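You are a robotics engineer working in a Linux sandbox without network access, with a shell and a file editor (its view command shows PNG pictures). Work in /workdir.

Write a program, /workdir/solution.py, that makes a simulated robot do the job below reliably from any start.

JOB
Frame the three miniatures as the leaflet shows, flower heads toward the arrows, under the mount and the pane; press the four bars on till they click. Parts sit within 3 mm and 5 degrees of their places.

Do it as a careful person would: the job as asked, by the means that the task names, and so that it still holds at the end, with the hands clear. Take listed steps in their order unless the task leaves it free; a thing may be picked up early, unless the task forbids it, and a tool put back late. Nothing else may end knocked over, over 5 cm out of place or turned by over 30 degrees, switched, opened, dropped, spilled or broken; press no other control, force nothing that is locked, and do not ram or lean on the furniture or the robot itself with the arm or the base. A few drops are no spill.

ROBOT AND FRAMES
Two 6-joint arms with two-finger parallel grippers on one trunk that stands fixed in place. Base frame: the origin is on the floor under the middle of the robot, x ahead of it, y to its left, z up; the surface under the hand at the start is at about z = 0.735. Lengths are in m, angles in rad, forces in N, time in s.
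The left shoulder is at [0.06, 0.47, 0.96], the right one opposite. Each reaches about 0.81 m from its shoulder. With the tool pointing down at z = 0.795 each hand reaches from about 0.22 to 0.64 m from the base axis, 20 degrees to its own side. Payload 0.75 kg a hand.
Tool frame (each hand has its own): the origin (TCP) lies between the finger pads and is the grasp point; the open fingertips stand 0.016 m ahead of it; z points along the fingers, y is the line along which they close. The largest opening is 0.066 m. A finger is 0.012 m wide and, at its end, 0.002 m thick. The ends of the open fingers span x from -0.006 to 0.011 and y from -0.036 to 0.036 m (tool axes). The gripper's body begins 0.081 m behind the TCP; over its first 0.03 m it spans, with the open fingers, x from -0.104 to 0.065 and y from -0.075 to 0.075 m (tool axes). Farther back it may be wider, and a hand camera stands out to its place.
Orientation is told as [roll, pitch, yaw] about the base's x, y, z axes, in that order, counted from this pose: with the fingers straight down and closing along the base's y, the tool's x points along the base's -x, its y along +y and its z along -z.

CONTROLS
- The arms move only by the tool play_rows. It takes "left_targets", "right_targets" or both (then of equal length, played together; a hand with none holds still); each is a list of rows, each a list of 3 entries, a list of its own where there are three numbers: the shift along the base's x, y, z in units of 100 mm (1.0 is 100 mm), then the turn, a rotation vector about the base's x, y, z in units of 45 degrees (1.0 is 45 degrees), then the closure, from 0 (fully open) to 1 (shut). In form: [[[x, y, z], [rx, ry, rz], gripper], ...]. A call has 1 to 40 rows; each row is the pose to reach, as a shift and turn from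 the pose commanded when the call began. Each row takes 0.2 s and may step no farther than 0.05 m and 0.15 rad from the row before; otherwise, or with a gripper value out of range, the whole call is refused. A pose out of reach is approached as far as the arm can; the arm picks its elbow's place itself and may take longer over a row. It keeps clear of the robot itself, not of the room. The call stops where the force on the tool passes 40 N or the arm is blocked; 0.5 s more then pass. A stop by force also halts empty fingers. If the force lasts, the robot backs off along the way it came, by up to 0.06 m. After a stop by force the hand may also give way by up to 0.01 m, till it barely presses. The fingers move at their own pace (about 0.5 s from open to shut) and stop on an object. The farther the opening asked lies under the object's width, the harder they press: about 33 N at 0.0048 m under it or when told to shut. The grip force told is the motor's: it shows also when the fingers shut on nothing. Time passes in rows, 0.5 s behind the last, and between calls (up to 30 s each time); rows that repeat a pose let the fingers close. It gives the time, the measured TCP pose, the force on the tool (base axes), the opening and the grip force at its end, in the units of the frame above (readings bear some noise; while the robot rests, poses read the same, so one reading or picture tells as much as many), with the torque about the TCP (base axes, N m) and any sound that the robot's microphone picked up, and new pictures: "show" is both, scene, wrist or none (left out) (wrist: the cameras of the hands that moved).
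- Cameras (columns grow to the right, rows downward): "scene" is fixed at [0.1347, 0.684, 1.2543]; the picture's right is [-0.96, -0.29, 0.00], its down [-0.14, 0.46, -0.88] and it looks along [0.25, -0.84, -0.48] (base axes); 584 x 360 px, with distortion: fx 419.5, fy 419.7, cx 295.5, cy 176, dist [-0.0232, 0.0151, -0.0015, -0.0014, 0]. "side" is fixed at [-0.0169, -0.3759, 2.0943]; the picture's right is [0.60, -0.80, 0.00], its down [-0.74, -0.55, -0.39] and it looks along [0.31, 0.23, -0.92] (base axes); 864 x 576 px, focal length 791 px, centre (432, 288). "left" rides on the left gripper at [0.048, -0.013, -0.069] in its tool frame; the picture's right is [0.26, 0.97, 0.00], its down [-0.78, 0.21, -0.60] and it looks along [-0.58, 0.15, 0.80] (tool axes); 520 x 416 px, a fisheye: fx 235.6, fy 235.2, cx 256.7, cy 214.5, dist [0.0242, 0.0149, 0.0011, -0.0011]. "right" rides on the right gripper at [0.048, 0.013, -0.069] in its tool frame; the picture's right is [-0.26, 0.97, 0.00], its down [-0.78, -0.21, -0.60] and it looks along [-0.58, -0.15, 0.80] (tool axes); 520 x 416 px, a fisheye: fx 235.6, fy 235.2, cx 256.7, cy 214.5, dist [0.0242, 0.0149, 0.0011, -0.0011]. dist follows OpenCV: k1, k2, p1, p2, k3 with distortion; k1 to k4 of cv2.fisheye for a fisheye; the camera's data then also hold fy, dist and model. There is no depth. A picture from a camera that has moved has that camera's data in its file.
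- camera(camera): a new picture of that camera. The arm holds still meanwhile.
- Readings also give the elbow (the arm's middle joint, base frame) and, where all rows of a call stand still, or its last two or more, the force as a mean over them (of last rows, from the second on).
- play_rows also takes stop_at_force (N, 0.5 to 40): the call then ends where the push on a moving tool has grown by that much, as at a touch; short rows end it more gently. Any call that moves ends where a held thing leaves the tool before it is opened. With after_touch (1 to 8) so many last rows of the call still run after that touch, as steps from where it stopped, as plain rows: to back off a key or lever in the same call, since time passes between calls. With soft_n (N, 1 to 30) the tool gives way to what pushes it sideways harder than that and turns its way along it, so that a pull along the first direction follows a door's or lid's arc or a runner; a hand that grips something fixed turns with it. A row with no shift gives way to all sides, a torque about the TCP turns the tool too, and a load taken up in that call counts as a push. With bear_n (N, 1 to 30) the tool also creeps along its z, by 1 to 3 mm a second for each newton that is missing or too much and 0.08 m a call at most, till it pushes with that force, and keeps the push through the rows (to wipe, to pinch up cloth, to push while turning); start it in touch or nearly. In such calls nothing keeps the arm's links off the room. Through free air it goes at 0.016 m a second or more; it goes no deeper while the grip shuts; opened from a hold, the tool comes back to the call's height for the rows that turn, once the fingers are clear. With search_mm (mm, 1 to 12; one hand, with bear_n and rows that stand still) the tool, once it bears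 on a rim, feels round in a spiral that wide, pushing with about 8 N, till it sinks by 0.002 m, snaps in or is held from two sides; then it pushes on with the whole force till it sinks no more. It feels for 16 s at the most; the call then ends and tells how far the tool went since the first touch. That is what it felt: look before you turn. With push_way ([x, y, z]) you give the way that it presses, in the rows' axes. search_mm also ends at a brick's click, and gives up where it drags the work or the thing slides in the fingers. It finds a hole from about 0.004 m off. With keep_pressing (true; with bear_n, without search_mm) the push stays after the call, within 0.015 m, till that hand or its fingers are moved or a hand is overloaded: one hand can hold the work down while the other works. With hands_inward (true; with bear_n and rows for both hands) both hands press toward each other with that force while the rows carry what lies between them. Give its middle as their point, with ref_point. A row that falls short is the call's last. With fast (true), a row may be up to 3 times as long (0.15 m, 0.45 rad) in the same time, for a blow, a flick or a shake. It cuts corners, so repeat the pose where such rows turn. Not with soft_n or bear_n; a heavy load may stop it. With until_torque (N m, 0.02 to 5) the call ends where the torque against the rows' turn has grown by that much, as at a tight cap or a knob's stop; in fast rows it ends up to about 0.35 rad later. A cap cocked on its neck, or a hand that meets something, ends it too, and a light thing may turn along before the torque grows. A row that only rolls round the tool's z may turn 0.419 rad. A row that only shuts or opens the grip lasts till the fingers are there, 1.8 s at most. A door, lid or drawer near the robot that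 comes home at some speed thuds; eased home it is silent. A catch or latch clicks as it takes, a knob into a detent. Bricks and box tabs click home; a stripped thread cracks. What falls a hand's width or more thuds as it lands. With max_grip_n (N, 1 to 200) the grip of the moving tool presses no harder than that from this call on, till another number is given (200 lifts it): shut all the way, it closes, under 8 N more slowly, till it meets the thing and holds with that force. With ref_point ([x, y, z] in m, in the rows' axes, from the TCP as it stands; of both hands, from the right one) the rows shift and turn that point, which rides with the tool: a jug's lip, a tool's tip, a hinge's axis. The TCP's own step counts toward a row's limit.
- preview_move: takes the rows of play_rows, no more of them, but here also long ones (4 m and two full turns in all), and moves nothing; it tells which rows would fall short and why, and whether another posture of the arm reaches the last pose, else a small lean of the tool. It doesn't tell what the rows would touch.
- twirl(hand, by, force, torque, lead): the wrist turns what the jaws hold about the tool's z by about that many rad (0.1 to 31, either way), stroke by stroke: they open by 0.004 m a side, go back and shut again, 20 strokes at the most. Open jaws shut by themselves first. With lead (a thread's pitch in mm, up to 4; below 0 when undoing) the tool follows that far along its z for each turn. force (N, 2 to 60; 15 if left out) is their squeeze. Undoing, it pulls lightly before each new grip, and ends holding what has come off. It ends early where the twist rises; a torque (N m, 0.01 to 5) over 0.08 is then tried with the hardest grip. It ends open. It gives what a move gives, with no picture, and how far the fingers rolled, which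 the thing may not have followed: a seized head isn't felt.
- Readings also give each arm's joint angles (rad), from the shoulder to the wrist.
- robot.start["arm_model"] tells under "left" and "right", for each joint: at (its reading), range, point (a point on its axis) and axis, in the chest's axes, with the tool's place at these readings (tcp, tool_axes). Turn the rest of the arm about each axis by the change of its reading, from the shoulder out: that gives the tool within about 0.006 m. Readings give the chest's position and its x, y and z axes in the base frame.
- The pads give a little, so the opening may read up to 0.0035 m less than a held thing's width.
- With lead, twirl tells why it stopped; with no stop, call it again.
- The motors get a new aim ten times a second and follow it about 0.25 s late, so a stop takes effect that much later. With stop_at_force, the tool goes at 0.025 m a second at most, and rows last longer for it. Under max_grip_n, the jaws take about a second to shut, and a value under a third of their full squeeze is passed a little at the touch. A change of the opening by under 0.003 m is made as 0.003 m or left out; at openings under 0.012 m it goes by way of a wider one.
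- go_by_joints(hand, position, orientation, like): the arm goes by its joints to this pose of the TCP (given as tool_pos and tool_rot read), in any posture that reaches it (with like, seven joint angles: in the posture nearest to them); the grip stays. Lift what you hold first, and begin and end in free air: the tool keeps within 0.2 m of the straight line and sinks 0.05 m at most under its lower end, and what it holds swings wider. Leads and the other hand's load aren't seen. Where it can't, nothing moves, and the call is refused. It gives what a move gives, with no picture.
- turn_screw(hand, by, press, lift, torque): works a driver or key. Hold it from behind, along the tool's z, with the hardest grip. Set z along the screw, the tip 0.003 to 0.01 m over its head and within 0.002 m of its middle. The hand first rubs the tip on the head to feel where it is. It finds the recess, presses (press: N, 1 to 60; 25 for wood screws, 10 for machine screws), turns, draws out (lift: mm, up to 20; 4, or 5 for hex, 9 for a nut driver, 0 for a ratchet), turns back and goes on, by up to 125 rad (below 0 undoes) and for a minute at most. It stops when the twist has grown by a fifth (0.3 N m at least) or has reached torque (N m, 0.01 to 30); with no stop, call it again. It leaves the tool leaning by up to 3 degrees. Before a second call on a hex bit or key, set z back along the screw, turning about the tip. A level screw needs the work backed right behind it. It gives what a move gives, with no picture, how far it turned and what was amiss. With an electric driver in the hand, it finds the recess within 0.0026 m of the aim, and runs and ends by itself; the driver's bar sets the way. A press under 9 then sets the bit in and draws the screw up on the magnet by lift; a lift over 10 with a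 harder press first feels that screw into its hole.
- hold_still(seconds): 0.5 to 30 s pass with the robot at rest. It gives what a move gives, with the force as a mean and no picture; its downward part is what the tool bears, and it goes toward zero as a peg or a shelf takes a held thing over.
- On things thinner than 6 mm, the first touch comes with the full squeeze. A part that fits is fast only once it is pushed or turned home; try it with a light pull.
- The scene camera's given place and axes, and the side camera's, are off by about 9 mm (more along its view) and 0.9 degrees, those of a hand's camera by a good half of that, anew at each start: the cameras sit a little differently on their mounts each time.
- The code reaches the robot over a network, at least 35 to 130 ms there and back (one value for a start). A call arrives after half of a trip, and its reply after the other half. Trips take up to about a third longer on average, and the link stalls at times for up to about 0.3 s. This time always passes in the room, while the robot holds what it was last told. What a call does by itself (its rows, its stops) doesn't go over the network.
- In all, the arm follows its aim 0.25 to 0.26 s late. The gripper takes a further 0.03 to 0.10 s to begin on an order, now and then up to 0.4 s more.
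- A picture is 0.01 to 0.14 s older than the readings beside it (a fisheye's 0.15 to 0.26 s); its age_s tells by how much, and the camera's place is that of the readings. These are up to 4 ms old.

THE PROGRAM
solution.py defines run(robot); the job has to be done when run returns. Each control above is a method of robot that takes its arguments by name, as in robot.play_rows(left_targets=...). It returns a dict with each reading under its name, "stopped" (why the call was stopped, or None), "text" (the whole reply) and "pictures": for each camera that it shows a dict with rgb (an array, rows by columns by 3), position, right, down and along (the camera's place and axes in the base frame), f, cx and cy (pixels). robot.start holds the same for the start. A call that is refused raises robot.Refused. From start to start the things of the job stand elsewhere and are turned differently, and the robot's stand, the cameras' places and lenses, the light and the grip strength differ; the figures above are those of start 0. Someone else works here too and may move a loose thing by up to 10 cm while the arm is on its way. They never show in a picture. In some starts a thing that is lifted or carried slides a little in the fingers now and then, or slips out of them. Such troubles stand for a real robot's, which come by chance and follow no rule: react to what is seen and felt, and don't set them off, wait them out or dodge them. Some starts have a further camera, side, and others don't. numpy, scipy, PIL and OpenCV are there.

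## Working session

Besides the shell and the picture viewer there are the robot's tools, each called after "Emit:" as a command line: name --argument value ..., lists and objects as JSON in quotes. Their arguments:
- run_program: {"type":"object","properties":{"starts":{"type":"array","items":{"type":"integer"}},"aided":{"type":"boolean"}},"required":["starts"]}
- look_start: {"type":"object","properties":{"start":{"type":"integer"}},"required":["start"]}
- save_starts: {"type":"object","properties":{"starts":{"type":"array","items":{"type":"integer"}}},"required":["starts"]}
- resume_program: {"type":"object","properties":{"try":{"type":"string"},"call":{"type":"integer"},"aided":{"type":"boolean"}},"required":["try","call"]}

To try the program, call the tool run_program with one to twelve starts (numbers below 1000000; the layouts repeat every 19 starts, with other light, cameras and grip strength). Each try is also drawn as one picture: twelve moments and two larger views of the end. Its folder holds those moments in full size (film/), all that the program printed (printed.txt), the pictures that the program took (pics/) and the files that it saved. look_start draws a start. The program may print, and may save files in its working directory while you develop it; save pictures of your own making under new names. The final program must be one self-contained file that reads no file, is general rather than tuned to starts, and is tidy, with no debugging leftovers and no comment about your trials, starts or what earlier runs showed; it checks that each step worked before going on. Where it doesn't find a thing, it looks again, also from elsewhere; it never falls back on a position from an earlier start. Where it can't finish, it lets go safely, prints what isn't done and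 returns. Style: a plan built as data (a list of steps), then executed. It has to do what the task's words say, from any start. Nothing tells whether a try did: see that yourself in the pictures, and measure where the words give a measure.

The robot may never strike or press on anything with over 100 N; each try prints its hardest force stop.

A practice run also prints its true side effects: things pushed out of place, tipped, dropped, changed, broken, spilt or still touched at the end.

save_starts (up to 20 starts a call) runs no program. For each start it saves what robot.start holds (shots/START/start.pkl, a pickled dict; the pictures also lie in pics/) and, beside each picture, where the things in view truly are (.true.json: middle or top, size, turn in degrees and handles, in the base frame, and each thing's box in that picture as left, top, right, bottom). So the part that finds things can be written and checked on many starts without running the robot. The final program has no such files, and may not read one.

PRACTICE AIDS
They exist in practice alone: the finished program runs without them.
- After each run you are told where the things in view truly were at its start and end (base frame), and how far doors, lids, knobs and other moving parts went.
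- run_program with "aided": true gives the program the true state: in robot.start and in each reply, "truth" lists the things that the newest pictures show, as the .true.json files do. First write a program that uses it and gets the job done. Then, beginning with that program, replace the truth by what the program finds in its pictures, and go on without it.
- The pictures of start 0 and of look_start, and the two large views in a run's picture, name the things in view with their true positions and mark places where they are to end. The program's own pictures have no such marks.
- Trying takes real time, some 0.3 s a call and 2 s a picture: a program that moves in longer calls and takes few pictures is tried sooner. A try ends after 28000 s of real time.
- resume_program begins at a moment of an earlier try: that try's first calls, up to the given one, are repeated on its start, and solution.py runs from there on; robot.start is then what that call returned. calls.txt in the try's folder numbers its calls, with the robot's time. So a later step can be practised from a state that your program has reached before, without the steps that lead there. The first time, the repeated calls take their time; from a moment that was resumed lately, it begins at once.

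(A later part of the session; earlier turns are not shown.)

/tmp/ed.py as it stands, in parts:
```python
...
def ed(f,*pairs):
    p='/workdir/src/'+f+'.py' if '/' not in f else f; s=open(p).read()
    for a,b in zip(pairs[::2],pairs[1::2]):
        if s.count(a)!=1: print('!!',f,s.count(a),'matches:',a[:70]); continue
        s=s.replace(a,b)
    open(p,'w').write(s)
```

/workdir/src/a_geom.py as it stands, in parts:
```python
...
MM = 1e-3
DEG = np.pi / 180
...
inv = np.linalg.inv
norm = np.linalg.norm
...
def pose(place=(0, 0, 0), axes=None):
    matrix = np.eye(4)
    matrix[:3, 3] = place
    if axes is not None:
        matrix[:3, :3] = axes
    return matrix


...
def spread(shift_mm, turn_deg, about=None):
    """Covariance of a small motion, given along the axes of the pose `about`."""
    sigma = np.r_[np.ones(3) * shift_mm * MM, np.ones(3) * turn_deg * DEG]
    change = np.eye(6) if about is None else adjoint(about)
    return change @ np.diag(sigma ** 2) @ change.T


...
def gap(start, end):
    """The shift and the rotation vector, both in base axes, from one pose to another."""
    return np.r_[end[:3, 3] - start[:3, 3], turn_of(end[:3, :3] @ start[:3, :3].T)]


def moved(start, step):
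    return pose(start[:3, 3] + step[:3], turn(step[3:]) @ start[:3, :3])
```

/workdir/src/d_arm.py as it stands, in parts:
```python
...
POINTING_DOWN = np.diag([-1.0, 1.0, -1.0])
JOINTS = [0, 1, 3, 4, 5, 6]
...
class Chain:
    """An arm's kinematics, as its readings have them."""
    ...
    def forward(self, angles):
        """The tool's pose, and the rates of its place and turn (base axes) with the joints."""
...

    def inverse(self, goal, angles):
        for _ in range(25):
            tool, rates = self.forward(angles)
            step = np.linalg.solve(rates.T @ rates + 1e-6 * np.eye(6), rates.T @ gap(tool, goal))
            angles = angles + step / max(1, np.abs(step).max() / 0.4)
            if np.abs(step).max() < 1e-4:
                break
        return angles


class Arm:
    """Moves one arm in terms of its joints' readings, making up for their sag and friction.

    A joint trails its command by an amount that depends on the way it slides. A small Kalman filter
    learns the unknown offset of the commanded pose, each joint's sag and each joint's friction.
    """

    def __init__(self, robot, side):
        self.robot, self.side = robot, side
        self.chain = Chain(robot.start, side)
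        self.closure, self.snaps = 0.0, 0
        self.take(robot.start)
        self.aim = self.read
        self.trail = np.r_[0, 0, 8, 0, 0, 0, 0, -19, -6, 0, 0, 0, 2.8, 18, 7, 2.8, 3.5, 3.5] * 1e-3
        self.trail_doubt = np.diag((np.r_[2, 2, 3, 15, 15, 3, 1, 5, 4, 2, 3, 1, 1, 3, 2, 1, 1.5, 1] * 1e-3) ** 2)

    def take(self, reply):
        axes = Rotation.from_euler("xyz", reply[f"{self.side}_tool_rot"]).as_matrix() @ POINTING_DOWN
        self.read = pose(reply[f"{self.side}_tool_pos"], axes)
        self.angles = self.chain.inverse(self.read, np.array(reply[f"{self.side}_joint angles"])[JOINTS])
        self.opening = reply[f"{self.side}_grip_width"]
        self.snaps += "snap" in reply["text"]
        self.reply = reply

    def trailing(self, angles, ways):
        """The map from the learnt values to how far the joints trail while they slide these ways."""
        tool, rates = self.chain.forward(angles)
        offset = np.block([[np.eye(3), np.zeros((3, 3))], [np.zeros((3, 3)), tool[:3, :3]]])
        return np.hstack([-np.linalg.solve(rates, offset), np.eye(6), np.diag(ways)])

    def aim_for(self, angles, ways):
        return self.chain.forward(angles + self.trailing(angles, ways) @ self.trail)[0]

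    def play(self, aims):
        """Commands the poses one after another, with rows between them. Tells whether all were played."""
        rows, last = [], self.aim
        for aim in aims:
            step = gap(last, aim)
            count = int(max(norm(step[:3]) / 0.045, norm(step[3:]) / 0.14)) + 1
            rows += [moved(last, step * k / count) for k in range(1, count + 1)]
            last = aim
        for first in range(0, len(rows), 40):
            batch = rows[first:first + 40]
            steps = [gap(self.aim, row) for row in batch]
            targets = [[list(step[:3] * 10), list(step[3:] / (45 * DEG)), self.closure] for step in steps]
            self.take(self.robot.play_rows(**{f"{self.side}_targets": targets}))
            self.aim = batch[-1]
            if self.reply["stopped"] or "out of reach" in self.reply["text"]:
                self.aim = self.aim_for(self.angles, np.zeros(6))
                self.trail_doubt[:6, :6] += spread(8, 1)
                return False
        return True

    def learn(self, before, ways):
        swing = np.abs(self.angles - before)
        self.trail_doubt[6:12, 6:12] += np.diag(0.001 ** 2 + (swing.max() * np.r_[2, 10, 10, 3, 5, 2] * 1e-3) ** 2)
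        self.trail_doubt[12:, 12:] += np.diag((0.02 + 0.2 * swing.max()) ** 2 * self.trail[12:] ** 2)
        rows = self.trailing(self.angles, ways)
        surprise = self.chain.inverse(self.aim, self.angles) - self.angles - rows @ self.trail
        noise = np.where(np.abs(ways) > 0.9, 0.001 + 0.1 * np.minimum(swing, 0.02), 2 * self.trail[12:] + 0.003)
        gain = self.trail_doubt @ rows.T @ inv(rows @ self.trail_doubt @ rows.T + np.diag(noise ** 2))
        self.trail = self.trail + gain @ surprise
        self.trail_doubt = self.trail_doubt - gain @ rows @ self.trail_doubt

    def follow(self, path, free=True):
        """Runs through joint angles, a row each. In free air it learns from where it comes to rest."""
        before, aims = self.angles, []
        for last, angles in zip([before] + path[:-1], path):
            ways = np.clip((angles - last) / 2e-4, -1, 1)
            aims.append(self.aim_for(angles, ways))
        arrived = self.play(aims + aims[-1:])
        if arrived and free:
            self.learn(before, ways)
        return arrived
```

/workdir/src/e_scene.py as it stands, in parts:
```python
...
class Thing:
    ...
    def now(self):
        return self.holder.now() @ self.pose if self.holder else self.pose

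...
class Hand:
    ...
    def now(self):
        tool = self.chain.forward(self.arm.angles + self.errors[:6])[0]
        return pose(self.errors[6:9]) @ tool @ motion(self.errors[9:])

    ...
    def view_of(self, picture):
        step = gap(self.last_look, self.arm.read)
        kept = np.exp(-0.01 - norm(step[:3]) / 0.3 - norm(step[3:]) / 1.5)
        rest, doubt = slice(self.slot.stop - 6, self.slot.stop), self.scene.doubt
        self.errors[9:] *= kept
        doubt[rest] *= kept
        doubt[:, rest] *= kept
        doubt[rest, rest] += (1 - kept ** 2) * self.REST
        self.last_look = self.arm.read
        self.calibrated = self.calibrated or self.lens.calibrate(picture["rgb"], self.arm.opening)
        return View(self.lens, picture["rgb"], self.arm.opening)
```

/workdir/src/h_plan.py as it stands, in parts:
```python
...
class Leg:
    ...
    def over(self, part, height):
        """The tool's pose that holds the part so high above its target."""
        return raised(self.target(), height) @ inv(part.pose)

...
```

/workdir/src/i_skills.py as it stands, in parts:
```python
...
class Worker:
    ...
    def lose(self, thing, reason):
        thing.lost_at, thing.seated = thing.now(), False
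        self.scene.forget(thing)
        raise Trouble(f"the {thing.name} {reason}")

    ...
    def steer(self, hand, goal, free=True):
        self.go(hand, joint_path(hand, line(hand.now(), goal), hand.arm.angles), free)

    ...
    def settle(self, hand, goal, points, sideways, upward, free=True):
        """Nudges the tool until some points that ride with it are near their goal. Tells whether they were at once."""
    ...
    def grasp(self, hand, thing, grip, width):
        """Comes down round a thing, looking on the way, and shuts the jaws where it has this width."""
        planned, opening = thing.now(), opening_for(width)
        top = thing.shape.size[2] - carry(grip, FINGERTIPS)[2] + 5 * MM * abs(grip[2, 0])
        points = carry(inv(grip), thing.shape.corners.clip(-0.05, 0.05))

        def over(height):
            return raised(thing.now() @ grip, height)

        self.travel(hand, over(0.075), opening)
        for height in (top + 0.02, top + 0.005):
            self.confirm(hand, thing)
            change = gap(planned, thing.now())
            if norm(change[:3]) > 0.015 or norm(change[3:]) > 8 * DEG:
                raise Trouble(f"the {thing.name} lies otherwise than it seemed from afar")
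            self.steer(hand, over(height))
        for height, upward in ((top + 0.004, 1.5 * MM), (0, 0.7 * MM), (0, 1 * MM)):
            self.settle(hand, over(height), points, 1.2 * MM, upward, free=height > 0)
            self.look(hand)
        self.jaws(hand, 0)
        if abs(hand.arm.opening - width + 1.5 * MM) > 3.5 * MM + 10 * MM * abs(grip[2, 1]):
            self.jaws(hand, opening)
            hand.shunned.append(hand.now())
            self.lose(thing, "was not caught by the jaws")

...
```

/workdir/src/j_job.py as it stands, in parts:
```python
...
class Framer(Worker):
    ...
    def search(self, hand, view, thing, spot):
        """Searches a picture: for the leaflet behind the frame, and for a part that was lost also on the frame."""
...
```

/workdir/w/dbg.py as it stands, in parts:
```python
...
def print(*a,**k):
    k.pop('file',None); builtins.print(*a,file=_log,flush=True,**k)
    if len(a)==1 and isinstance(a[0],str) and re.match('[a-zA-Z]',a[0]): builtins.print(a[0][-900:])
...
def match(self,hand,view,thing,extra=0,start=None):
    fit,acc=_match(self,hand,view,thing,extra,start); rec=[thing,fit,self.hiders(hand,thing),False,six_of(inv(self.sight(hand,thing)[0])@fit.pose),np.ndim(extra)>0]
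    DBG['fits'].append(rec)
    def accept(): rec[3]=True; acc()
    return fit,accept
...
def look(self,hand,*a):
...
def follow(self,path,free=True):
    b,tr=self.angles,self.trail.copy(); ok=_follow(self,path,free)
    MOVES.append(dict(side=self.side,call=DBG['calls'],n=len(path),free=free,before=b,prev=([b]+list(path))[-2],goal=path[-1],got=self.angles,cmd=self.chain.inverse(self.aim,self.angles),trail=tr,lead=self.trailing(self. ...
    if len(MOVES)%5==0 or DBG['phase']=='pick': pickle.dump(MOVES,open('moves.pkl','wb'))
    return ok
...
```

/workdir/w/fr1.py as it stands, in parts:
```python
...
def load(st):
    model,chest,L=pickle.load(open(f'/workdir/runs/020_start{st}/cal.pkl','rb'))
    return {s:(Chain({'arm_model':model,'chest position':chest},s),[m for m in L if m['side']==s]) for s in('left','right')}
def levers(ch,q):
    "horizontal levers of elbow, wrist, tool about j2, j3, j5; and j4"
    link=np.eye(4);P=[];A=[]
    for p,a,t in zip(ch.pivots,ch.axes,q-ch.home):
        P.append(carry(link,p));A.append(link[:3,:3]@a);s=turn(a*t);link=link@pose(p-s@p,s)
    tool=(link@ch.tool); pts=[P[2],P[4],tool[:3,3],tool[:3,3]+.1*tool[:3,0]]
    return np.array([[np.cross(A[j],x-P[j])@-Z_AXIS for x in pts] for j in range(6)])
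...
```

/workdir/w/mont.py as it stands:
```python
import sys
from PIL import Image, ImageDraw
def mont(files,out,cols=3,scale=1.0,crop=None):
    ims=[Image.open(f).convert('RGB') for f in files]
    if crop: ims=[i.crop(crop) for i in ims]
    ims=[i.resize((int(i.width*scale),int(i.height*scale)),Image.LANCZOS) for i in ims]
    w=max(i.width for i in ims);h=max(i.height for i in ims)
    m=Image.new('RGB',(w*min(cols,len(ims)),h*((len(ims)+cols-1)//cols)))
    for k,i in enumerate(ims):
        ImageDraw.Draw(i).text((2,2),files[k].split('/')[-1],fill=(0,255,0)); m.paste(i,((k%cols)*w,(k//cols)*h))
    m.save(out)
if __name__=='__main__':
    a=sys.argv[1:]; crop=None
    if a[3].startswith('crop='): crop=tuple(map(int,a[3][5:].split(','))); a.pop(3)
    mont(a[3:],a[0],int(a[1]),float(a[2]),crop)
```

```bash
cd /workdir/w; export OMP_NUM_THREADS=1 OPENBLAS_NUM_THREADS=1; cat > fr5.py <<'E'
from fr1 import *
np.set_printoptions(precision=2)
SAG=np.r_[0,-53,-19,-75,-20,0]*1e-3; B0=np.r_[2.8,8.4,6.3,1.8,2.4,2.1]*1e-3; B1=np.r_[0,23.3,0,0,0,0]*1e-3
DATA=[]
for st in(87,76,82):
  for side,(ch,L) in load(st).items():
    def lev(q):
        T,J=ch.forward(q); return -(J[2]-0.1*np.cross(J[3:].T,T[:3,2])[:,2])
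    T0,J0=ch.forward(ch.home); o=J0@(SAG*lev(ch.home)); o[3:]=T0[:3,:3].T@o[3:]
    print(st,side,'pred off',o*1e3)
    S=[]
    for k,m in enumerate(L):
        T,J=ch.forward(m['got']); O=np.linalg.solve(J,block_diag(np.eye(3),T[:3,:3]))
        w=np.sign(m['prev']) if m['tag']=='fly' else np.sign(m['cmd']-L[k-1]['cmd'])
        S.append(dict(fly=m['tag']=='fly',ok=m['ok'],J=J,Ji=inv(J),O=O,lev=lev(m['got']),cmd=m['cmd'],before=m['before'],got=m['got'],w=w))
    DATA.append((st,side,o,S))
pickle.dump(DATA,open('frS.pkl','wb'))
E
python3 fr5.py; cat > fr6.py <<'E'
import pickle,numpy as np
from scipy.optimize import minimize
np.set_printoptions(precision=2,suppress=True,linewidth=200); inv=np.linalg.inv
DATA=pickle.load(open('frS.pkl','rb'))
SAG=np.r_[0,-53,-19,-75,-20,0]*1e-3; B0=np.r_[2.8,8.4,6.3,1.8,2.4,2.1]*1e-3; B1=np.r_[0,23.3,0,0,0,0]*1e-3
def ev(p,learnfly=False,verbose=False):
    out=[]
    for st,side,o,S in DATA:
        x=np.r_[o,np.zeros(12)]; Ls=np.r_[p['l1'],p['l2'],p['l3'],p['l4'],p['l4'],p['l1']]*1e-3
        P=np.diag(np.r_[np.r_[1,1,1]*p['op']*1e-3,np.r_[1,1,1]*p['orot']*1e-3,Ls,np.r_[.3,1,1,.3,.3,.3]*p['b']*1e-3]**2); k=0
        for m in S:
            d=m['got']-m['before']; keep=np.exp(-p['w0']-np.abs(d).max()/p['w1'])
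            x[6:12]*=keep; P[6:12]*=keep; P[:,6:12]*=keep; P[6:12,6:12]+=(1-keep**2)*np.diag(Ls**2)
            if m['fly']: k=0
            if m['fly'] and not learnfly or not m['ok']: continue
            k+=1
            mid=m['cmd']+m['O']@x[:6]-x[6:12]-SAG*m['lev']; band=B0+B1*abs(m['lev'])+x[12:]
            pred=np.clip(m['before'],mid-band,mid+band); w=np.sign(pred-m['before'])
            if not m['fly']: out.append(np.r_[m['J']@(m['got']-pred),k,st])
            H=np.c_[-m['O'],np.eye(6),np.diag(w)]; sur=pred-m['got']; use=w!=0
            R=m['Ji']@np.diag(np.r_[1,1,1,3.3,3.3,3.3]**2)@m['Ji'].T*(p['rc']*1e-3)**2+np.eye(6)*(p['rj']*1e-3)**2
            if m['fly']: R=R+np.diag((band*p['rf'])**2)
            H,sur,R=H[use],sur[use],R[use][:,use]
            if use.any():
                K=P@H.T@inv(H@P@H.T+R); x=x+K@sur; P=P-K@H@P
        if verbose: print(st,side,x*1e3)
    out=np.array(out); e=np.linalg.norm(out[:,:3],axis=1)*1e3
    if verbose: print('rms xyz',out[:,:6].std(0)*1e3,'by k',np.array([np.sqrt(np.mean(e[out[:,6]==k]**2)) for k in range(1,17)]),'by start',[np.sqrt(np.mean(e[out[:,7]==s]**2)).round(2) for s in (87,76,82)],'pct',np.percentile(e,[50,90,99]))
    return np.sqrt(np.mean(e**2)+np.mean((out[:,3:6]*80)**2)*3)
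if __name__=='__main__':
  p=dict(l1=.7,l2=2,l3=2,l4=1,op=1.5,orot=5,b=2,w0=.02,w1=.5,rc=.7,rj=.7,rf=.5)
  print(ev(p,False,True)); print(ev(p,True,True))
  for k in p:
    print(k,[(round(p[k]*f,3),round(ev(p|{k:p[k]*f},k=='rf'),3)) for f in (.03,.3,1,3)])
E
python3 fr6.py
```

```text
87 left pred off [ -0.98   1.89  14.73  28.3  -14.67   0.02]
87 right pred off [  0.98   0.29   7.6   -6.65 -22.39   0.06]
76 left pred off [ -0.9    1.6   12.19  25.48 -14.38  -0.01]
76 right pred off [  0.6    0.41  10.57 -15.52 -22.52   0.04]
82 left pred off [ -0.82   1.45  11.99  25.26 -14.31  -0.  ]
82 right pred off [ -0.07  -0.06   8.91 -15.99 -19.52   0.04]
87 left [ -1.02   1.67  11.22  22.45 -11.57   0.63   0.63  -0.31  -2.71  -0.07   0.05   0.45   0.02   0.43   0.88  -0.04   0.8    0.31]
87 right [  0.64   0.25   6.07  -5.17 -16.75   0.72  -0.4    0.36  -0.06  -0.06  -0.76  -0.39   0.37  -0.16   0.68   0.7    0.09   0.27]
76 left [ -0.59   0.69   9.3   19.45 -12.09  -1.81   0.43  -0.48   1.12  -1.1    1.18  -0.41  -0.03   1.13   0.77   0.4    1.07   0.56]
76 right [  0.72   0.39   8.12 -12.3  -17.71   0.65  -0.05  -1.81   0.78   0.12   0.97   0.35   0.23   0.14  -0.5    0.33   0.27   0.57]
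82 left [ -0.47   0.79   9.14  21.12 -11.46   1.5   -1.08  -0.07   0.18  -0.8    0.53   0.06  -0.02   0.97   0.18   0.32   0.46  -0.17]
82 right [ -0.01  -0.18   6.31 -11.39 -13.28  -0.66   0.7   -1.64   1.54  -0.42  -0.92   0.45  -0.41  -0.89   0.51  -0.04   0.53  -0.27]
rms xyz [0.78 0.72 0.93 2.74 2.82 2.57] by k [1.78 1.28 1.19 1.72 1.11 1.18 1.57 1.32 1.1  1.7  1.67 1.32 1.36 1.3  1.1  1.61] by start [np.float64(1.59), np.float64(1.25), np.float64(1.38)] pct [1.07 2.03 3.79]
1.4633267512648402
87 left [ -1.02   1.65  11.26  22.52 -11.52   0.67   0.67  -0.34  -2.75  -0.09   0.1    0.47   0.03   0.4    0.87  -0.02   0.89   0.27]
87 right [  0.65   0.24   6.07  -5.11 -16.77   0.63  -0.42   0.38  -0.11  -0.1   -0.71  -0.4    0.39  -0.17   0.65   0.66   0.02   0.29]
76 left [ -0.57   0.69   9.34  19.33 -11.98  -1.76   0.42  -0.5    1.1   -1.08   1.21  -0.43  -0.04   1.14   0.73   0.31   0.93   0.55]
76 right [  0.72   0.38   8.11 -12.24 -17.78   0.6   -0.03  -1.82   0.82   0.12   0.88   0.33   0.24   0.14  -0.49   0.33   0.2    0.57]
82 left [ -0.47   0.79   9.14  21.14 -11.43   1.43  -1.13  -0.09   0.19  -0.85   0.51   0.06  -0.04   0.96   0.19   0.32   0.44  -0.15]
82 right [ -0.01  -0.18   6.31 -11.38 -13.32  -0.68   0.72  -1.66   1.55  -0.48  -1.     0.5   -0.41  -0.91   0.58  -0.07   0.54  -0.21]
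rms xyz [0.77 0.71 0.95 2.73 2.81 2.56] by k [ nan 1.7  1.29 1.18 1.84 1.11 1.19 1.57 1.32 1.1  1.71 1.67 1.32 1.37 1.28 1.11] by start [np.float64(1.62), np.float64(1.24), np.float64(1.36)] pct [1.08 2.02 3.73]
1.4658958836735705
l1 [(0.021, np.float64(1.494)), (0.21, np.float64(1.487)), (0.7, np.float64(1.463)), (2.1, np.float64(1.444))]
l2 [(0.06, np.float64(1.5)), (0.6, np.float64(1.484)), (2, np.float64(1.463)), (6, np.float64(1.468))]
l3 [(0.06, np.float64(1.478)), (0.6, np.float64(1.469)), (2, np.float64(1.463)), (6, np.float64(1.472))]
l4 [(0.03, np.float64(1.474)), (0.3, np.float64(1.473)), (1, np.float64(1.463)), (3, np.float64(1.457))]
op [(0.045, np.float64(1.847)), (0.45, np.float64(1.499)), (1.5, np.float64(1.463)), (4.5, np.float64(1.466))]
orot [(0.15, np.float64(1.605)), (1.5, np.float64(1.476)), (5, np.float64(1.463)), (15, np.float64(1.462))]
b [(0.06, np.float64(1.494)), (0.6, np.float64(1.455)), (2, np.float64(1.463)), (6, np.float64(1.487))]
w0 [(0.001, np.float64(1.469)), (0.006, np.float64(1.467)), (0.02, np.float64(1.463)), (0.06, np.float64(1.458))]
w1 [(0.015, np.float64(1.497)), (0.15, np.float64(1.457)), (0.5, np.float64(1.463)), (1.5, np.float64(1.47))]
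rc [(0.021, np.float64(1.503)), (0.21, np.float64(1.446)), (0.7, np.float64(1.463)), (2.1, np.float64(1.529))]
rj [(0.021, np.float64(1.467)), (0.21, np.float64(1.466)), (0.7, np.float64(1.463)), (2.1, np.float64(1.47))]
rf [(0.015, np.float64(1.607)), (0.15, np.float64(1.515)), (0.5, np.float64(1.466)), (1.5, np.float64(1.456))]
numpy/_core/fromnumeric.py:3860: RuntimeWarning: Mean of empty slice.
  return _methods._mean(a, axis=axis, dtype=dtype,
numpy/_core/_methods.py:144: RuntimeWarning: invalid value encountered in scalar divide
  ret = ret.dtype.type(ret / rcount)
```

```bash
cd /workdir; grep -h ">>" runs/01[3-9]_*/log.txt | grep -v heard | sed 's/c[0-9]*//' | cut -c1-220 | sort | uniq -c | sort -rn | head; python3 - <<'E'
import re,glob
for f in sorted(glob.glob('runs/01[5-9]_*/log.txt')):
    t=open(f).read()
    for sec in re.split(r'\n(?=== )',t):
        if not sec.startswith('== pick'): continue
        name=sec.split('\n')[0]
        L=re.findall(r' L(\d+) t=\d+ c\d+ n(\d+) (.*)\n\s+(tool|held)',sec)
        tl=[l for l in L if l[3]=='tool']
        key=''.join(w[:(1 if w in('first','second') else 5)] for w in name.split()[2:4] if w not in('miniature','left','right'))
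        s=[]
        for l in tl:
            m=re.search(key+r'(\S*)',l[2]); s.append((m.group(1) if m else '-'))
        if any('!' in x or x=='-' for x in s[-2:]): print(f[5:-8],key,'L',tl[-1][0] if tl else '',s,'caught' if any(l[3]=='held' for l in L) else 'NOT')
E
```

```text
      2    >>  stopped in row 6 (left hand): the held thing left the tool; the commanded pose is now the measured one
      1    >>  stopped in row 8 (right hand): the held thing left the tool; the commanded pose is now the measured one
      1    >>  stopped in row 8 (left hand): the held thing left the tool; the commanded pose is now the measured one
      1    >>  stopped in row 5 (right hand): the held thing left the tool; the commanded pose is now the measured one
      1    >>  stopped in row 29 (left hand): the held thing left the tool; the commanded pose is now the measured one
      1    >>  right hand out of reach, approached as far as the arm can: row 1 (row 1: the arm would meet the robot's body; short by 0.006 m and 0.0 rad)
      1    >>  right hand out of reach, approached as far as the arm can: row 1 (row 1: the arm would meet the robot's body; short by 0.005 m and 0.0 rad)
015_start67 fshort L 212 ['W:100/1.00(1.4mm,2.3d)', '!:0/0.00x0.11'] NOT
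017_start87 pane L 119 [':75/1.00', ':89/1.00', ':90/1.00', '!:15/0.19', '!:4/0.05'] NOT
018_start87 pane L 113 [':75/1.00', ':89/1.00', ':90/1.00', '!:25/0.28', '!:10/0.11'] NOT
019_start87 mount L 97 [':190/0.92', ':204/0.98', ':213/1.00', '!:21/0.10', '!:27/0.13'] NOT
```

```bash
cd /workdir; cat w/ed.py; python3 - <<'E'
import re
s=open('src/d_arm.py').read()
a=s.index('class Arm:')
new='''class Arm:
    """Moves one arm in terms of its joints' readings, making up for their sag and friction.

    A joint trails its command by an amount that depends on its lever and on the way it slides. A small Kalman
    filter learns the rest: an offset of the commanded pose, each joint's local sag and each joint's friction.
    """
    SAG = np.array([0, -53, -19, -75, -20, 0]) * 1e-3
    FRICTION = np.array([2.8, 8.8, 6.7, 2, 3, 2.3]) * 1e-3
    FRICTION_BY_LEVER = np.array([0, 23.3, 0, 0, 0, 0]) * 1e-3
    LOCAL_DOUBT = np.diag((np.array([1.5, 3, 2.5, 1.5, 1.5, 1.5]) * 1e-3) ** 2)

    def __init__(self, robot, side):
        self.robot, self.side = robot, side
        self.chain = Chain(robot.start, side)
        self.closure, self.snaps = 0.0, 0
        self.take(robot.start)
        self.aim = self.chain.forward(self.angles + 0.77 * self.SAG * self.chain.levers(self.angles))[0]
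        self.learnt = np.zeros(18)
        self.doubt = block_diag(spread(0.7, 0.15), self.LOCAL_DOUBT, np.diag((0.15 * self.FRICTION) ** 2))

    def take(self, reply):
        axes = Rotation.from_euler("xyz", reply[f"{self.side}_tool_rot"]).as_matrix() @ POINTING_DOWN
        self.read = pose(reply[f"{self.side}_tool_pos"], axes)
        self.angles = self.chain.inverse(self.read, np.array(reply[f"{self.side}_joint angles"])[JOINTS])
        self.opening = reply[f"{self.side}_grip_width"]
        self.snaps += "snap" in reply["text"]
        self.reply = reply

    def trail(self, angles, ways):
        """How far the joints trail while they slide these ways, and the rates of that with the learnt values."""
        (tool, rates), levers = self.chain.forward(angles), self.chain.levers(angles)
        rows = np.hstack([-np.linalg.solve(rates, block_diag(np.eye(3), tool[:3, :3])), np.eye(6), np.diag(ways)])
        return self.SAG * levers + ways * (self.FRICTION + self.FRICTION_BY_LEVER * abs(levers)) + rows @ self.learnt, rows

    def play(self, aims):
        """Commands the poses one after another, with rows between them. Tells whether all were played."""
        rows, last = [], self.aim
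        for aim in aims:
            step = gap(last, aim)
            count = int(max(norm(step[:3]) / 0.045, norm(step[3:]) / 0.14)) + 1
            rows += [moved(last, step * k / count) for k in range(1, count + 1)]
            last = aim
        for first in range(0, len(rows), 40):
            batch = rows[first:first + 40]
            steps = [gap(self.aim, row) for row in batch]
            targets = [[list(step[:3] * 10), list(step[3:] / (45 * DEG)), self.closure] for step in steps]
            self.take(self.robot.play_rows(**{f"{self.side}_targets": targets}))
            self.aim = batch[-1]
            if self.reply["stopped"] or "out of reach" in self.reply["text"]:
                self.aim, self.learnt[:6] = self.read, 0
                self.doubt[:6, :6] += spread(8, 1)
                return False
        return True

    def learn(self, ways, swing):
        """Learns from the joints that slid. After a wide swing they come to rest anywhere within their friction."""
        trail, rows = self.trail(self.angles, ways)
        surprise, slid = self.chain.inverse(self.aim, self.angles) - self.angles - trail, abs(ways) > 0.9
        by_tool = inv(self.chain.forward(self.angles)[1])
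        noise = by_tool @ spread(0.55, 0.1) @ by_tool.T + np.diag((0.7e-3 + min(swing / 0.05, 1) * self.FRICTION) ** 2)
        gain = self.doubt @ rows[slid].T @ inv((rows @ self.doubt @ rows.T + noise)[slid][:, slid])
        self.learnt += gain @ surprise[slid]
        self.doubt -= gain @ rows[slid] @ self.doubt

    def follow(self, path, free=True):
        """Runs through joint angles, a row each. In free air it learns from where it comes to rest."""
        swing, aims = abs(path[-1] - self.angles).max(), []
        fade(self.learnt, self.doubt, slice(6, 12), np.exp(-0.04 - swing / 0.25), self.LOCAL_DOUBT)
        for last, angles in zip([self.angles] + path[:-1], path):
            ways = np.clip((angles - last) / 2e-4, -1, 1)
            aims.append(self.chain.forward(angles + self.trail(angles, ways)[0])[0])
        arrived = self.play(aims + aims[-1:])
        if arrived and free:
            self.learn(ways, swing)
        return arrived
'''
s=s[:a]+new
s=s.replace('''    def inverse(self, goal, angles):''','''    def levers(self, angles):
        """The levers of the hand's weight about the joints."""
        tool, rates = self.forward(angles)
        return np.cross(rates[3:].T, tool[:3, 2])[:, 2] * self.hand_length / 2 - rates[2]

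    def inverse(self, goal, angles):''')
open('src/d_arm.py','w').write(s)
E
cd w; python3 - <<'E'
from ed import ed
ed('a_geom','''def raised(matrix, height):''','''def fade(values, doubt, slot, kept, fresh):
    """Lets some of a Kalman filter's values fade toward zero, and their covariance toward a fresh one."""
    values[slot] *= kept
    doubt[slot] *= kept
    doubt[:, slot] *= kept
    doubt[slot, slot] += (1 - kept ** 2) * fresh


def raised(matrix, height):''')
E
grep -n "aim_for\|\.trail\b\|trail_doubt" ../src/*.py dbg.py
```

```text
import sys
def ed(f,*pairs):
    p='/workdir/src/'+f+'.py' if '/' not in f else f; s=open(p).read()
    for a,b in zip(pairs[::2],pairs[1::2]):
        if s.count(a)!=1: print('!!',f,s.count(a),'matches:',a[:70]); continue
        s=s.replace(a,b)
    open(p,'w').write(s)
../src/d_arm.py:124:        trail, rows = self.trail(self.angles, ways)
../src/d_arm.py:138:            aims.append(self.chain.forward(angles + self.trail(angles, ways)[0])[0])
dbg.py:112:    b,tr=self.angles,self.trail.copy(); ok=_follow(self,path,free)
```

```bash
cd /workdir/w; python3 - <<'E'
from ed import ed
ed('a_geom','''def fade(values, doubt, slot, kept, fresh):
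    """Lets some of a Kalman filter's values fade toward zero, and their covariance toward a fresh one."""
    values[slot] *= kept
''','''def fade(doubt, slot, kept, fresh):
    """Lets the covariance of some of a Kalman filter's values fade toward a fresh one."""
''')
ed('d_arm','''        fade(self.learnt, self.doubt, slice(6, 12), np.exp(-0.04 - swing / 0.25), self.LOCAL_DOUBT)
''','''        kept = np.exp(-0.04 - swing / 0.25)
        self.learnt[6:12] *= kept
        fade(self.doubt, slice(6, 12), kept, self.LOCAL_DOUBT)
''')
ed('e_scene','''        rest, doubt = slice(self.slot.stop - 6, self.slot.stop), self.scene.doubt
        self.errors[9:] *= kept
        doubt[rest] *= kept
        doubt[:, rest] *= kept
        doubt[rest, rest] += (1 - kept ** 2) * self.REST
''','''        self.errors[9:] *= kept
        fade(self.scene.doubt, slice(self.slot.stop - 6, self.slot.stop), kept, self.REST)
''')
ed('/workdir/w/dbg.py','b,tr=self.angles,self.trail.copy()','b,tr=self.angles,self.learnt.copy()','lead=self.trailing(self.angles,np.zeros(6))@tr','lead=self.trail(self.angles,np.zeros(6))[0]')
ed('i_skills','''        for height, upward in ((top + 0.004, 1.5 * MM), (0, 0.7 * MM), (0, 1 * MM)):
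            self.settle(hand, over(height), points, 1.2 * MM, upward, free=height > 0)
            self.look(hand)
''','''        for height, sideways, upward in np.array([(top / MM + 3.5, 1.1, 1.5), (0, 2, 0.7), (0, 2, 1)]) * MM:
            self.settle(hand, over(height), points, sideways, upward, free=height > 0)
            if thing not in self.look(hand)[1]:
                self.steer(hand, raised(hand.now(), 0.03))
                self.lose(thing, "moved as the fingers came down")
''')
E
cd ..; sed -n 1,400p runs/017_start94/log.txt | grep -n "short bar" | head -30
```

```text
9:   found first short bar [340.   49.6 739.9] -101 tilt 3
14:   found second short bar [ 396.5 -348.7  741.6] -6 tilt 3
319:== pick first short bar left grip [ 5.2  0.  19. ] lean 5 roll 0 on frame from [336.3  54.5 735.3] to [475.  133.6 760. ]
334:== lay first short bar left grip [ 5.3  0.3 19.8] lean 6 roll -0 on frame from [336.3  53.6 768.6] to [474.8 133.3 760. ]
352:== touch first short bar [ 0.   0.  13.2] left lean 5
359:== pick second short bar right grip [-9.9  0.  18.8] lean 15 roll 0 on frame from [ 396.6 -345.4  742.1] to [480.5 -71.1 760.6]
374:== lay second short bar right grip [-10.3   0.   18.5] lean 15 roll 0 on frame from [ 394.9 -344.8  771.2] to [480.5 -71.1 760.6]
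381:lay the second short bar in: the second short bar slid in the jaws
382:== lay second short bar right grip [-14.   -0.   18.3] lean 13 roll 0 on frame from [483.7 -71.4 776.9] to [480.6 -71.2 760.6]
387:lay the second short bar in: the second short bar slid in the jaws
388:== lay second short bar right grip [-9.  -0.  18.2] lean 13 roll 0 on frame from [475.7 -71.5 786.9] to [480.6 -71.2 760.6]
395:lay the second short bar in: the second short bar slid in the jaws
396:== lay second short bar right grip [-13.7  -0.1  18.5] lean 12 roll 0 on frame from [484.2 -71.7 775.4] to [480.7 -71.2 760.6]
```

```bash
cd /workdir; cat w/pl.sh; grep -n "short bar" runs/017_start94/log.txt | cut -c1-200 | head -50; grep -A14 "^ L2[0-9] " runs/016_start92/log.txt | head -5;  w/pl.sh 016_start92 10 24
```

```text
#!/bin/sh
# pl.sh run from to [width]: log lines, one look per line
sed -n "$2,$3p" runs/$1/log.txt | awk '/^     (held|tool)/{sub(/^ +/," "); printf "%s",$0; next} {printf "\n%s",$0}' | sed 's/  */ /g' | cut -c1-${4:-200}
9:   found first short bar [340.   49.6 739.9] -101 tilt 3
14:   found second short bar [ 396.5 -348.7  741.6] -6 tilt 3
319:== pick first short bar left grip [ 5.2  0.  19. ] lean 5 roll 0 on frame from [336.3  54.5 735.3] to [475.  133.6 760. ]
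334:== lay first short bar left grip [ 5.3  0.3 19.8] lean 6 roll -0 on frame from [336.3  53.6 768.6] to [474.8 133.3 760. ]
352:== touch first short bar [ 0.   0.  13.2] left lean 5
359:== pick second short bar right grip [-9.9  0.  18.8] lean 15 roll 0 on frame from [ 396.6 -345.4  742.1] to [480.5 -71.1 760.6]
374:== lay second short bar right grip [-10.3   0.   18.5] lean 15 roll 0 on frame from [ 394.9 -344.8  771.2] to [480.5 -71.1 760.6]
381:lay the second short bar in: the second short bar slid in the jaws
382:== lay second short bar right grip [-14.   -0.   18.3] lean 13 roll 0 on frame from [483.7 -71.4 776.9] to [480.6 -71.2 760.6]
387:lay the second short bar in: the second short bar slid in the jaws
388:== lay second short bar right grip [-9.  -0.  18.2] lean 13 roll 0 on frame from [475.7 -71.5 786.9] to [480.6 -71.2 760.6]
395:lay the second short bar in: the second short bar slid in the jaws
396:== lay second short bar right grip [-13.7  -0.1  18.5] lean 12 roll 0 on frame from [484.2 -71.7 775.4] to [480.7 -71.2 760.6]
403:lay the second short bar in: the second short bar slid in the jaws
404:== lay second short bar right grip [-6.8 -0.  18.1] lean 13 roll -0 on frame from [472.4 -71.1 774.7] to [480.7 -71.2 760.6]
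407:lay the second short bar in: the second short bar slid in the jaws
408:== lay second short bar right grip [-11.4   0.2  16.3] lean 16 roll -0 on frame from [481.7 -73.9 809. ] to [480.7 -71.2 760.6]
415:lay the second short bar in: the second short bar slid in the jaws
416:== lay second short bar right grip [-15.3  -0.1  18.4] lean 13 roll -0 on frame from [483.7 -70.6 775.9] to [480.7 -71.2 760.6]
421:lay the second short bar in: the second short bar slid in the jaws
422:== lay second short bar right grip [-9.5 -0.  18.1] lean 13 roll -0 on frame from [475.4 -72.7 785.8] to [480.7 -71.2 760.6]
429:lay the second short bar in: the second short bar slid in the jaws
430:== lay second short bar right grip [-14.    0.1  17.2] lean 15 roll -1 on frame from [483.1 -70.9 776.8] to [480.7 -71.1 760.6]
433:lay the second short bar in: the second short bar slid in the jaws
434:== lay second short bar right grip [-11.1   0.1  16.9] lean 15 roll -1 on frame from [479.9 -71.5 815.2] to [480.7 -71.1 760.6]
439:lay the second short bar in: the second short bar slid in the jaws
440:== lay second short bar right grip [-7.1 -0.  17.8] lean 14 roll -1 on frame from [476.3 -72.9 782.8] to [480.7 -71.1 760.6]
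443:lay the second short bar in: the second short bar slid in the jaws
444:== lay second short bar right grip [-10.8   0.1  17. ] lean 15 roll -1 on frame from [483.  -70.8 810.3] to [480.7 -71.1 760.6]
451:lay the second short bar in: the second short bar slid in the jaws
452:== lay second short bar right grip [-14.6  -0.1  18. ] lean 13 roll -1 on frame from [483.8 -71.  774.5] to [480.7 -71.1 760.6]
457:lay the second short bar in: the second short bar slid in the jaws
458:== lay second short bar right grip [-9.8 -0.1 17.8] lean 13 roll -1 on frame from [476.6 -71.4 787.7] to [480.7 -71.1 760.6]
465:lay the second short bar in: the second short bar slid in the jaws
466:== lay second short bar right grip [-14.   -0.1  17.8] lean 13 roll -2 on table from [483.9 -70.9 775.4] to [ 320. -140.  741.]
469:== lay second short bar right grip [-10.3   0.   17.4] lean 14 roll -2 on table from [ 320.1 -137.3  781. ] to [320. -80. 735.]
481:Not done: lay the second short bar in; press the second short bar on
 L20 t=165 c74 n0 pink:96/1.00
     tool [0.1 0.1 9.2] [ 0.2 -0.   0.1] w 54.0
 L21 t=167 c77 n2 pink:103/1.00
     tool [-0.1 -0.1 -0.3] [ 0.1 -0.1 -0.2] w 54.0
 L22 t=167 c78 n0 pink:103/1.00

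 found one board [ 549.2 -321.4 735. ] -90 tilt 0
 found second long bar [ 575.4 -321.8 739.9] -90 tilt 1
 found first short bar [ 389.3 -285.6 737.1] -16 tilt 4
 L6 t=48 c17 n0 frame:227/0.97 flong:85/0.87(0.4mm,2.3d) slong:195/0.97(2.4mm,0.3d)
 found second short bar [ 389.7 -374.9 737.1] -30 tilt 4
 L7 t=59 c19 n0 oboard:96/1.00(2.2mm,0.2d)
 L8 t=68 c21 n0 flong:101/0.95(2.4mm,0.4d) fshort:33/0.84(0.7mm,2.7d) sshort:47/0.89(1.5mm,2.1d)
 L9 t=78 c23 n0 
 L10 t=95 c26 n0 frame:98/0.98(19.8mm,1.7d)
 found mount [541.1 248.2 747. ] -88 tilt 1
 found pink miniature [457.2 164.8 743.9] -88 tilt 0
 L11 t=104 c28 n0 frame:127/0.97(3.9mm,0.2d) mount:90/0.94(3.9mm,0.5d)
 found other board [535.3 249.2 735. ] -88 tilt 0
 found purple miniature [448. 326.8 745.6] -88 tilt 1
 found yellow miniature [450.7 246.4 745.6] -88 tilt 0
```

```bash
cd /workdir; w/pl.sh 017_start94 359 420; cat w/lk.py; python3 w/mont.py w/a.png 3 0.75 crop=200,150,900,650 $(grep -A16 "== lay second short" runs/017_start94/log.txt | grep -o "^ L[0-9]*" | head -6 | sed 's/ L/runs\/017_start94\/L/;s/$/.jpg/')
```

```text
== pick second short bar right grip [-9.9 0. 18.8] lean 15 roll 0 on frame from [ 396.6 -345.4 742.1] to [480.5 -71.1 760.6]
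 L161 t=736 c607 n0 frame:12/1.00(1.2mm,0.1d) sshort:84/1.00 tool [-0.5 0.3 73.8] [ 0.3 0.1 -0.1] w 32.1
 L162 t=738 c609 n0 sshort:108/1.00 tool [-1.9 0.1 29.6] [-0.1 0.1 0.2] w 32.1
 L163 t=741 c613 n0 sshort:98/0.73 tool [ 0.6 -0.8 14.7] [-0.2 0. -0.1] w 32.1
 L164 t=742 c615 n1 sshort:90/0.67 tool [-0.4 0.6 -0.1] [ 0.1 0.4 -0.2] w 32.1
 L165 t=742 c616 n0 sshort:90/0.67 tool [-0.4 0.6 -0.1] [ 0. 0.4 -0.2] w 32.1
 L166 t=744 c618 n0 sshort=:50/0.88x0.59 held [-0.4 -0. 0.1] [-0. -0.4 0. ] w 20.2
 L167 t=745 c620 n0 sshort=:50/0.88x0.59 held [-0.4 -0. 0.1] [-0. -0.4 0. ] w 20.2
== lay second short bar right grip [-10.3 0. 18.5] lean 15 roll 0 on frame from [ 394.9 -344.8 771.2] to [480.5 -71.1 760.6]
 L168 t=750 c624 n0 sshort:51/0.88x0.59 frame:264/0.89x0.72 held [ 0.1 -0. 0.4] [-0.1 -0.2 -0. ] part [-2.6 -0.1 46.7] [ 0. 0.5 -0.8] F [-10.1 -11.8 0.6] w 20.2
 L169 t=753 c628 n0 sshort:51/0.88x0.59(1.3mm,0.1d) frame:257/0.87x0.68 held [-1. -0. 0.2] [-0.1 -0.2 -0. ] part [ 1.8 0.7 28.6] [-0. -0.5 0.6] F [0.4 2.6 4.2] w 20.2
 L170 t=764 c639 n8 sshortW:48/0.84x0.59(3.2mm,1.4d) frame:263/0.91 held [-3.6 0. -0.7] [-0. -1.6 -0.3] part [ 3. -0.3 16.3] [-0.2 -1.2 -0.3] F [-7.5 -8.4 -0.3] w 20.2
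lay the second short bar in: the second short bar slid in the jaws
== lay second short bar right grip [-14. -0. 18.3] lean 13 roll 0 on frame from [483.7 -71.4 776.9] to [480.6 -71.2 760.6]
 L171 t=766 c641 n0 sshort:50/0.85x0.59 frame:265/0.91x0.75 held [-0.6 -0. -0.1] [ 0. -0. -0.] part [-0.6 0.7 46.8] [-0.3 0.4 0.1] F [-1.7 -0.3 -6.6] w 20.2
 L172 t=769 c645 n0 sshortW:51/0.88x0.59(5.7mm,0.1d) frame:261/0.87x0.69 held [4.9 0. 1.2] [ 0.1 -0. 0. ] part [-5.1 -0.3 26.2] [ 0. -0.4 0.2] F [1.8 1.3 4.6] w 20.2
lay the second short bar in: the second short bar slid in the jaws
== lay second short bar right grip [-9. -0. 18.2] lean 13 roll 0 on frame from [475.7 -71.5 786.9] to [480.6 -71.2 760.6]
 L173 t=771 c647 n0 sshort:51/0.88x0.59 frame:264/0.91x0.75 held [-0.5 0. -0.3] [-0. -0.1 -0. ] part [-1. -0.4 48. ] [-0.2 0.1 0.1] F [-7.9 -8.8 -0.5] w 20.2
 L174 t=773 c649 n0 sshort:51/0.88x0.59(1.5mm,0.2d) frame:256/0.87x0.68 held [-1.9 0. -0.5] [-0. 0.1 0. ] part [ 2.6 1.3 29. ] [ 0.3 -0.1 0.2] F [1.6 3.4 4.7] w 20.2
 L175 t=782 c658 n8 sshortW:49/0.84x0.59(3.0mm,0.8d) frame:261/0.91 held [-4.6 0. -1.4] [ 0. -0.8 -0.1] part [ 3.5 -0.7 14.8] [ 0.2 -0.9 -0.2] F [ 1.1 -0.2 -1.9] w 20.2
lay the second short bar in: the second short bar slid in the jaws
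== lay second short bar right grip [-13.7 -0.1 18.5] lean 12 roll 0 on frame from [484.2 -71.7 775.4] to [480.7 -71.2 760.6]
 L176 t=784 c660 n0 sshort:51/0.88x0.59 frame:259/0.91x0.75 held [0.5 0. 0.1] [-0. -0.1 -0.1] part [ 0.1 1. 54.7] [ 0.2 -0.1 0.2] F [-0.4 -2.8 -5.5] w 20.2
 L177 t=786 c662 n0 sshort:49/0.84x0.59(1.7mm,0.2d) frame:253/0.85x0.68 held [-1.2 -0. -0.2] [ 0. 0.1 -0. ] part [ 1.9 0.9 25.7] [-0.1 0.2 0.3] F [-1.4 -1.1 4.2] w 20.2
 L178 t=790 c666 n3 sshortW:49/0.84x0.59(8.4mm,0.9d) frame:270/0.89 held [6.7 0. 1.9] [0.1 1. 0.2] part [-8.4 0.2 14.1] [ 0.3 0.6 -0. ] F [ 5.5 5.5 -0.7] w 20.2
lay the second short bar in: the second short bar slid in the jaws
== lay second short bar right grip [-6.8 -0. 18.1] lean 13 roll -0 on frame from [472.4 -71.1 774.7] to [480.7 -71.2 760.6]
 L179 t=792 c668 n0 sshortW:56/1.00(3.9mm,3.3d) frame:254/0.91x0.75 held [-4.9 -0.3 0.8] [-0.2 3.2 0.4] part [ 0.7 -2.9 48.4] [-0.6 3.8 0.4] F [ -9.8 -10.2 -0.3] w 20.2
lay the second short bar in: the second short bar slid in the jaws
== lay second short bar right grip [-11.4 0.2 16.3] lean 16 roll -0 on frame from [481.7 -73.9 809. ] to [480.7 -71.2 760.6]
 L180 t=794 c670 n0 sshort=:58/1.00 frame:243/0.90x0.75 held [ 0. 0. -0.] [-0. -0. 0.] part [-0.9 0.5 52.2] [ 0.1 -0. 0.1] F [11.6 13.4 -3.4] w 20.2
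 L181 t=796 c672 n0 sshortW:51/0.88x0.59(2.3mm,3.1d) frame:254/0.87x0.68 held [-0.5 0.2 -2. ] [ 0.4 -3. -0.3] part [ 1.2 -0.3 26.7] [-0.1 -3.2 -0.6] F [-0.9 1.2 4.2] w 20.2
 L182 t=802 c679 n6 sshortW:50/0.85x0.59(3.0mm,0.8d) frame:267/0.89 held [-3.1 0.3 -3.1] [ 0.5 -3.8 -0.4] part [ 2.9 0.5 15.3] [-0. -0.9 -0.2] F [ 1.9 1.8 -2.7] w 20.2
lay the second short bar in: the second short bar slid in the jaws
== lay second short bar right grip [-15.3 -0.1 18.4] lean 13 roll -0 on frame from [483.7 -70.6 775.9] to [480.7 -71.2 760.6]
 L183 t=805 c681 n0 sshort:49/0.84x0.59(1.3mm,0.3d) frame:262/0.91x0.75 held [1.3 0. 0.3] [-0. -0.3 -0.1] part [-0.7 -0.4 54.4] [ 0. -0.3 -0.2] F [ 1.1 0.6 -7. ] w 20.2
 L184 t=809 c687 n0 sshortW:51/0.88x0.59(4.6mm,0.5d) frame:262/0.90x0.74 held [5.6 0. 1.5] [-0. 0.2 0. ] part [-5.5 -1.5 25.2] [-0.4 0.6 -0.4] F [-1.7 -1.1 3.7] w 20.2
from dev import *
_L={}
def lens_for(start,side):
    if (start,side) not in _L:
        st=pickle.load(open(f'/workdir/shots/{start}/start.pkl','rb'))
        _L[start,side]=Lens(st['pictures'][side],toolpose(st,side))
    return _L[start,side]
def look(run,n):
    d=pickle.load(open(f'/workdir/runs/{run}/L{n:03d}.pkl','rb'))
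    if 'lens' in d:
        lens=Lens(dict(d['lens'],rgb=cv2.imdecode(d['rgb'],1)),np.eye(4))
    else: lens=lens_for(int(run.split('start')[1]),d['side'])
    if not np.allclose(lens.mount,d['mount']): lens.mount,lens.masks=d['mount'],{}
    d['view']=View(lens,cv2.imdecode(d['rgb'],1),d['opening']); return d
def allthings(kit): return {t.name:t for t in [kit.table,kit.trunk,kit.frame,kit.leaflet,*kit.boards,*kit.parts]}
def hiders(d,T,name): return [(T[n].shape,inv(d['camera'])@p) for n,(p,h) in d['things'].items() if n!=name and not(T[n].shape.glassy or T[n].shape.plain)]
```

View /workdir/w/a.png

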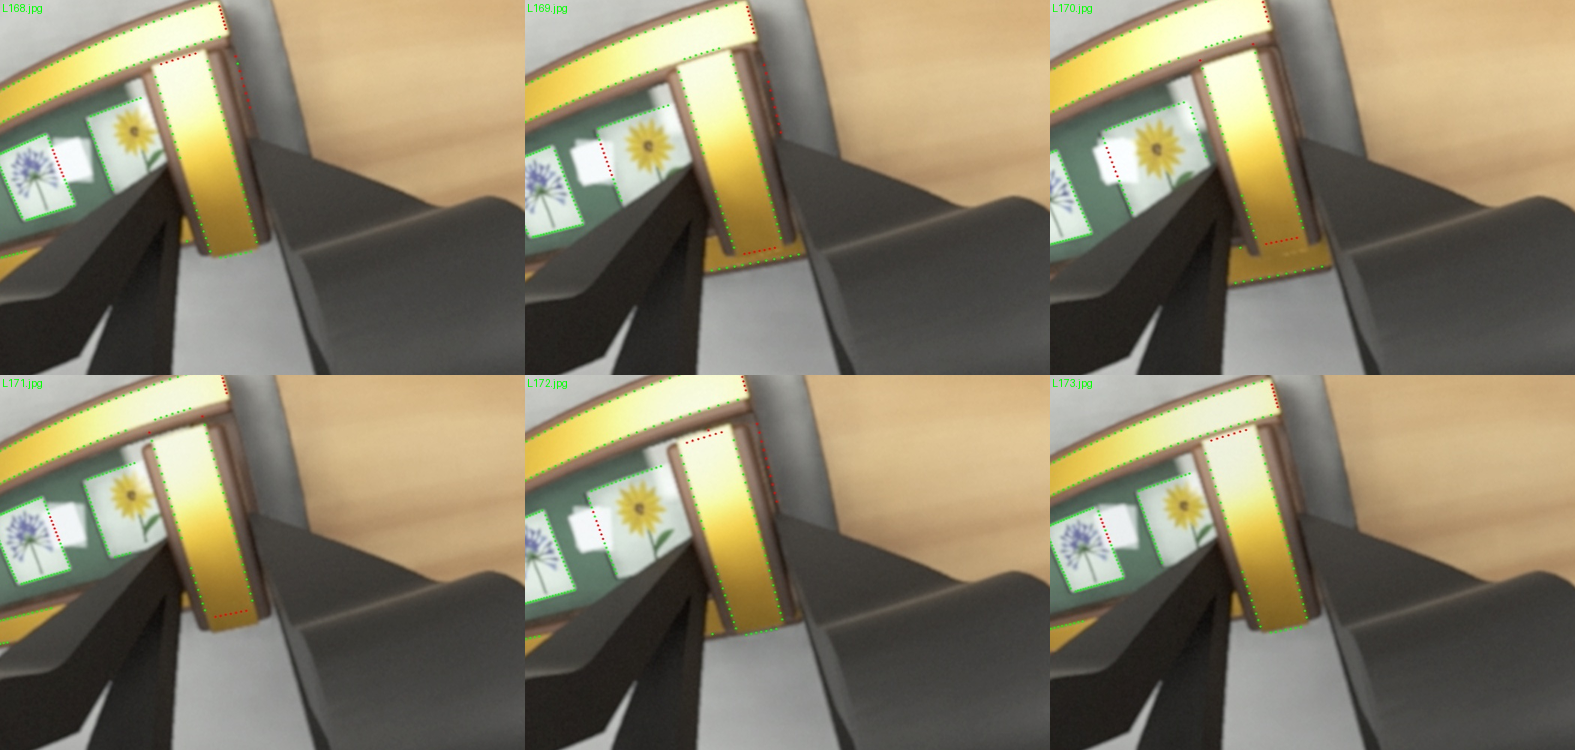

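```bash
cd /workdir; python3 - <<'E'
import re,glob
import numpy as np
for f in sorted(glob.glob('runs/01[3-9]_*/log.txt')):
    t=open(f).read(); out=[]
    for sec in re.split(r'\n(?=== )',t):
        if not re.match('== (pick|lay)',sec): continue
        name=sec.split('\n')[0]
        key=''.join(w[:(1 if w in('first','second') else 5)] for w in name.split()[2:4] if w not in('miniature','left','right'))
        if 'short' in key: continue
        prev=None
        for m in re.finditer(r' L(\d+) t=\d+ c\d+ n(\d+) (.*)\n\s+held \[(.*?)\] \[(.*?)\](?:  part \[(.*?)\])?',sec):
            h=np.array((m.group(4)+' '+m.group(5)).split(),float); d=h-(prev if prev is not None else 0); prev=h
            z=float(m.group(6).split()[2]) if m.group(6) else -1
            s=re.search(key+r'(\S*)',m.group(3))
            if s and (np.abs(d[:3]).max()>1.5 or np.abs(d[3:]).max()>2.5) and (z>25 or z<0) and '(' in s.group(1): print(f[5:-8],key,'L'+m.group(1),name.split()[1],s.group(1),d.round(1),'z',z,re.search('lean \S+',name).group(0))
E
```

```text
013_start41 yello L72 lay :75/0.94(2.6mm,0.4d) [ 1.1 -0.1 -2.2 -0.2  0.2  0.2] z 35.7 lean 20
013_start41 yello L84 lay W:69/0.97(1.1mm,2.3d) [-1.6 -0.   0.7  0.3  2.2  0.4] z 49.8 lean 5
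013_start45 slong L283 pick W:175/0.96(4.5mm,5.8d) [-3.   0.4  0.5  0.3  5.9 -0.4] z -1 lean 15
013_start45 slong L300 pick W:135/0.86(7.3mm,5.8d) [-1.   0.   0.2 -0.3  5.8  0.3] z -1 lean 15
013_start45 slong L301 lay W:167/0.93(16.1mm,13.0d) [-2.7  0.   0.4  0.  13.  -0.2] z 27.9 lean 21
013_start45 slong L302 lay W:191/0.95(15.6mm,12.4d) [-2.3  0.   0.4  0.  12.4 -0.4] z 28.3 lean 34
013_start45 slong L303 lay W:179/0.83x0.55(17.9mm,13.9d) [-0.6  0.   2.   0.  13.9 -0.4] z 30.4 lean 46
015_start60 pane L178 pick W:71/1.00(3.1mm,3.0d) [-0.5  0.   0.5  0.1  3.   0.3] z -1 lean 25
015_start69 mount L118 lay W:69/0.91(1.0mm,1.3d) [ 0.8  0.  -2.2  0.1 -1.2 -0.2] z -0.8 lean 25
015_start73 pink L233 lay W:42/0.64x0.59(7.3mm,2.2d) [ 1.7  0.5 -6.8  0.3  2.  -0.9] z -0.8 lean 31
017_start89 pane L96 pick :120/0.99(1.1mm,0.8d) [-1.9  0.   0.4 -0.2 -0.9  0.5] z -1 lean 20
017_start94 pink L28 lay :75/1.00(3.0mm,0.6d) [ 0.7 -0.1 -2.9 -0.3 -0.5  0.3] z 34.4 lean 10<stdin>:15: SyntaxWarning: invalid escape sequence '\S'
```

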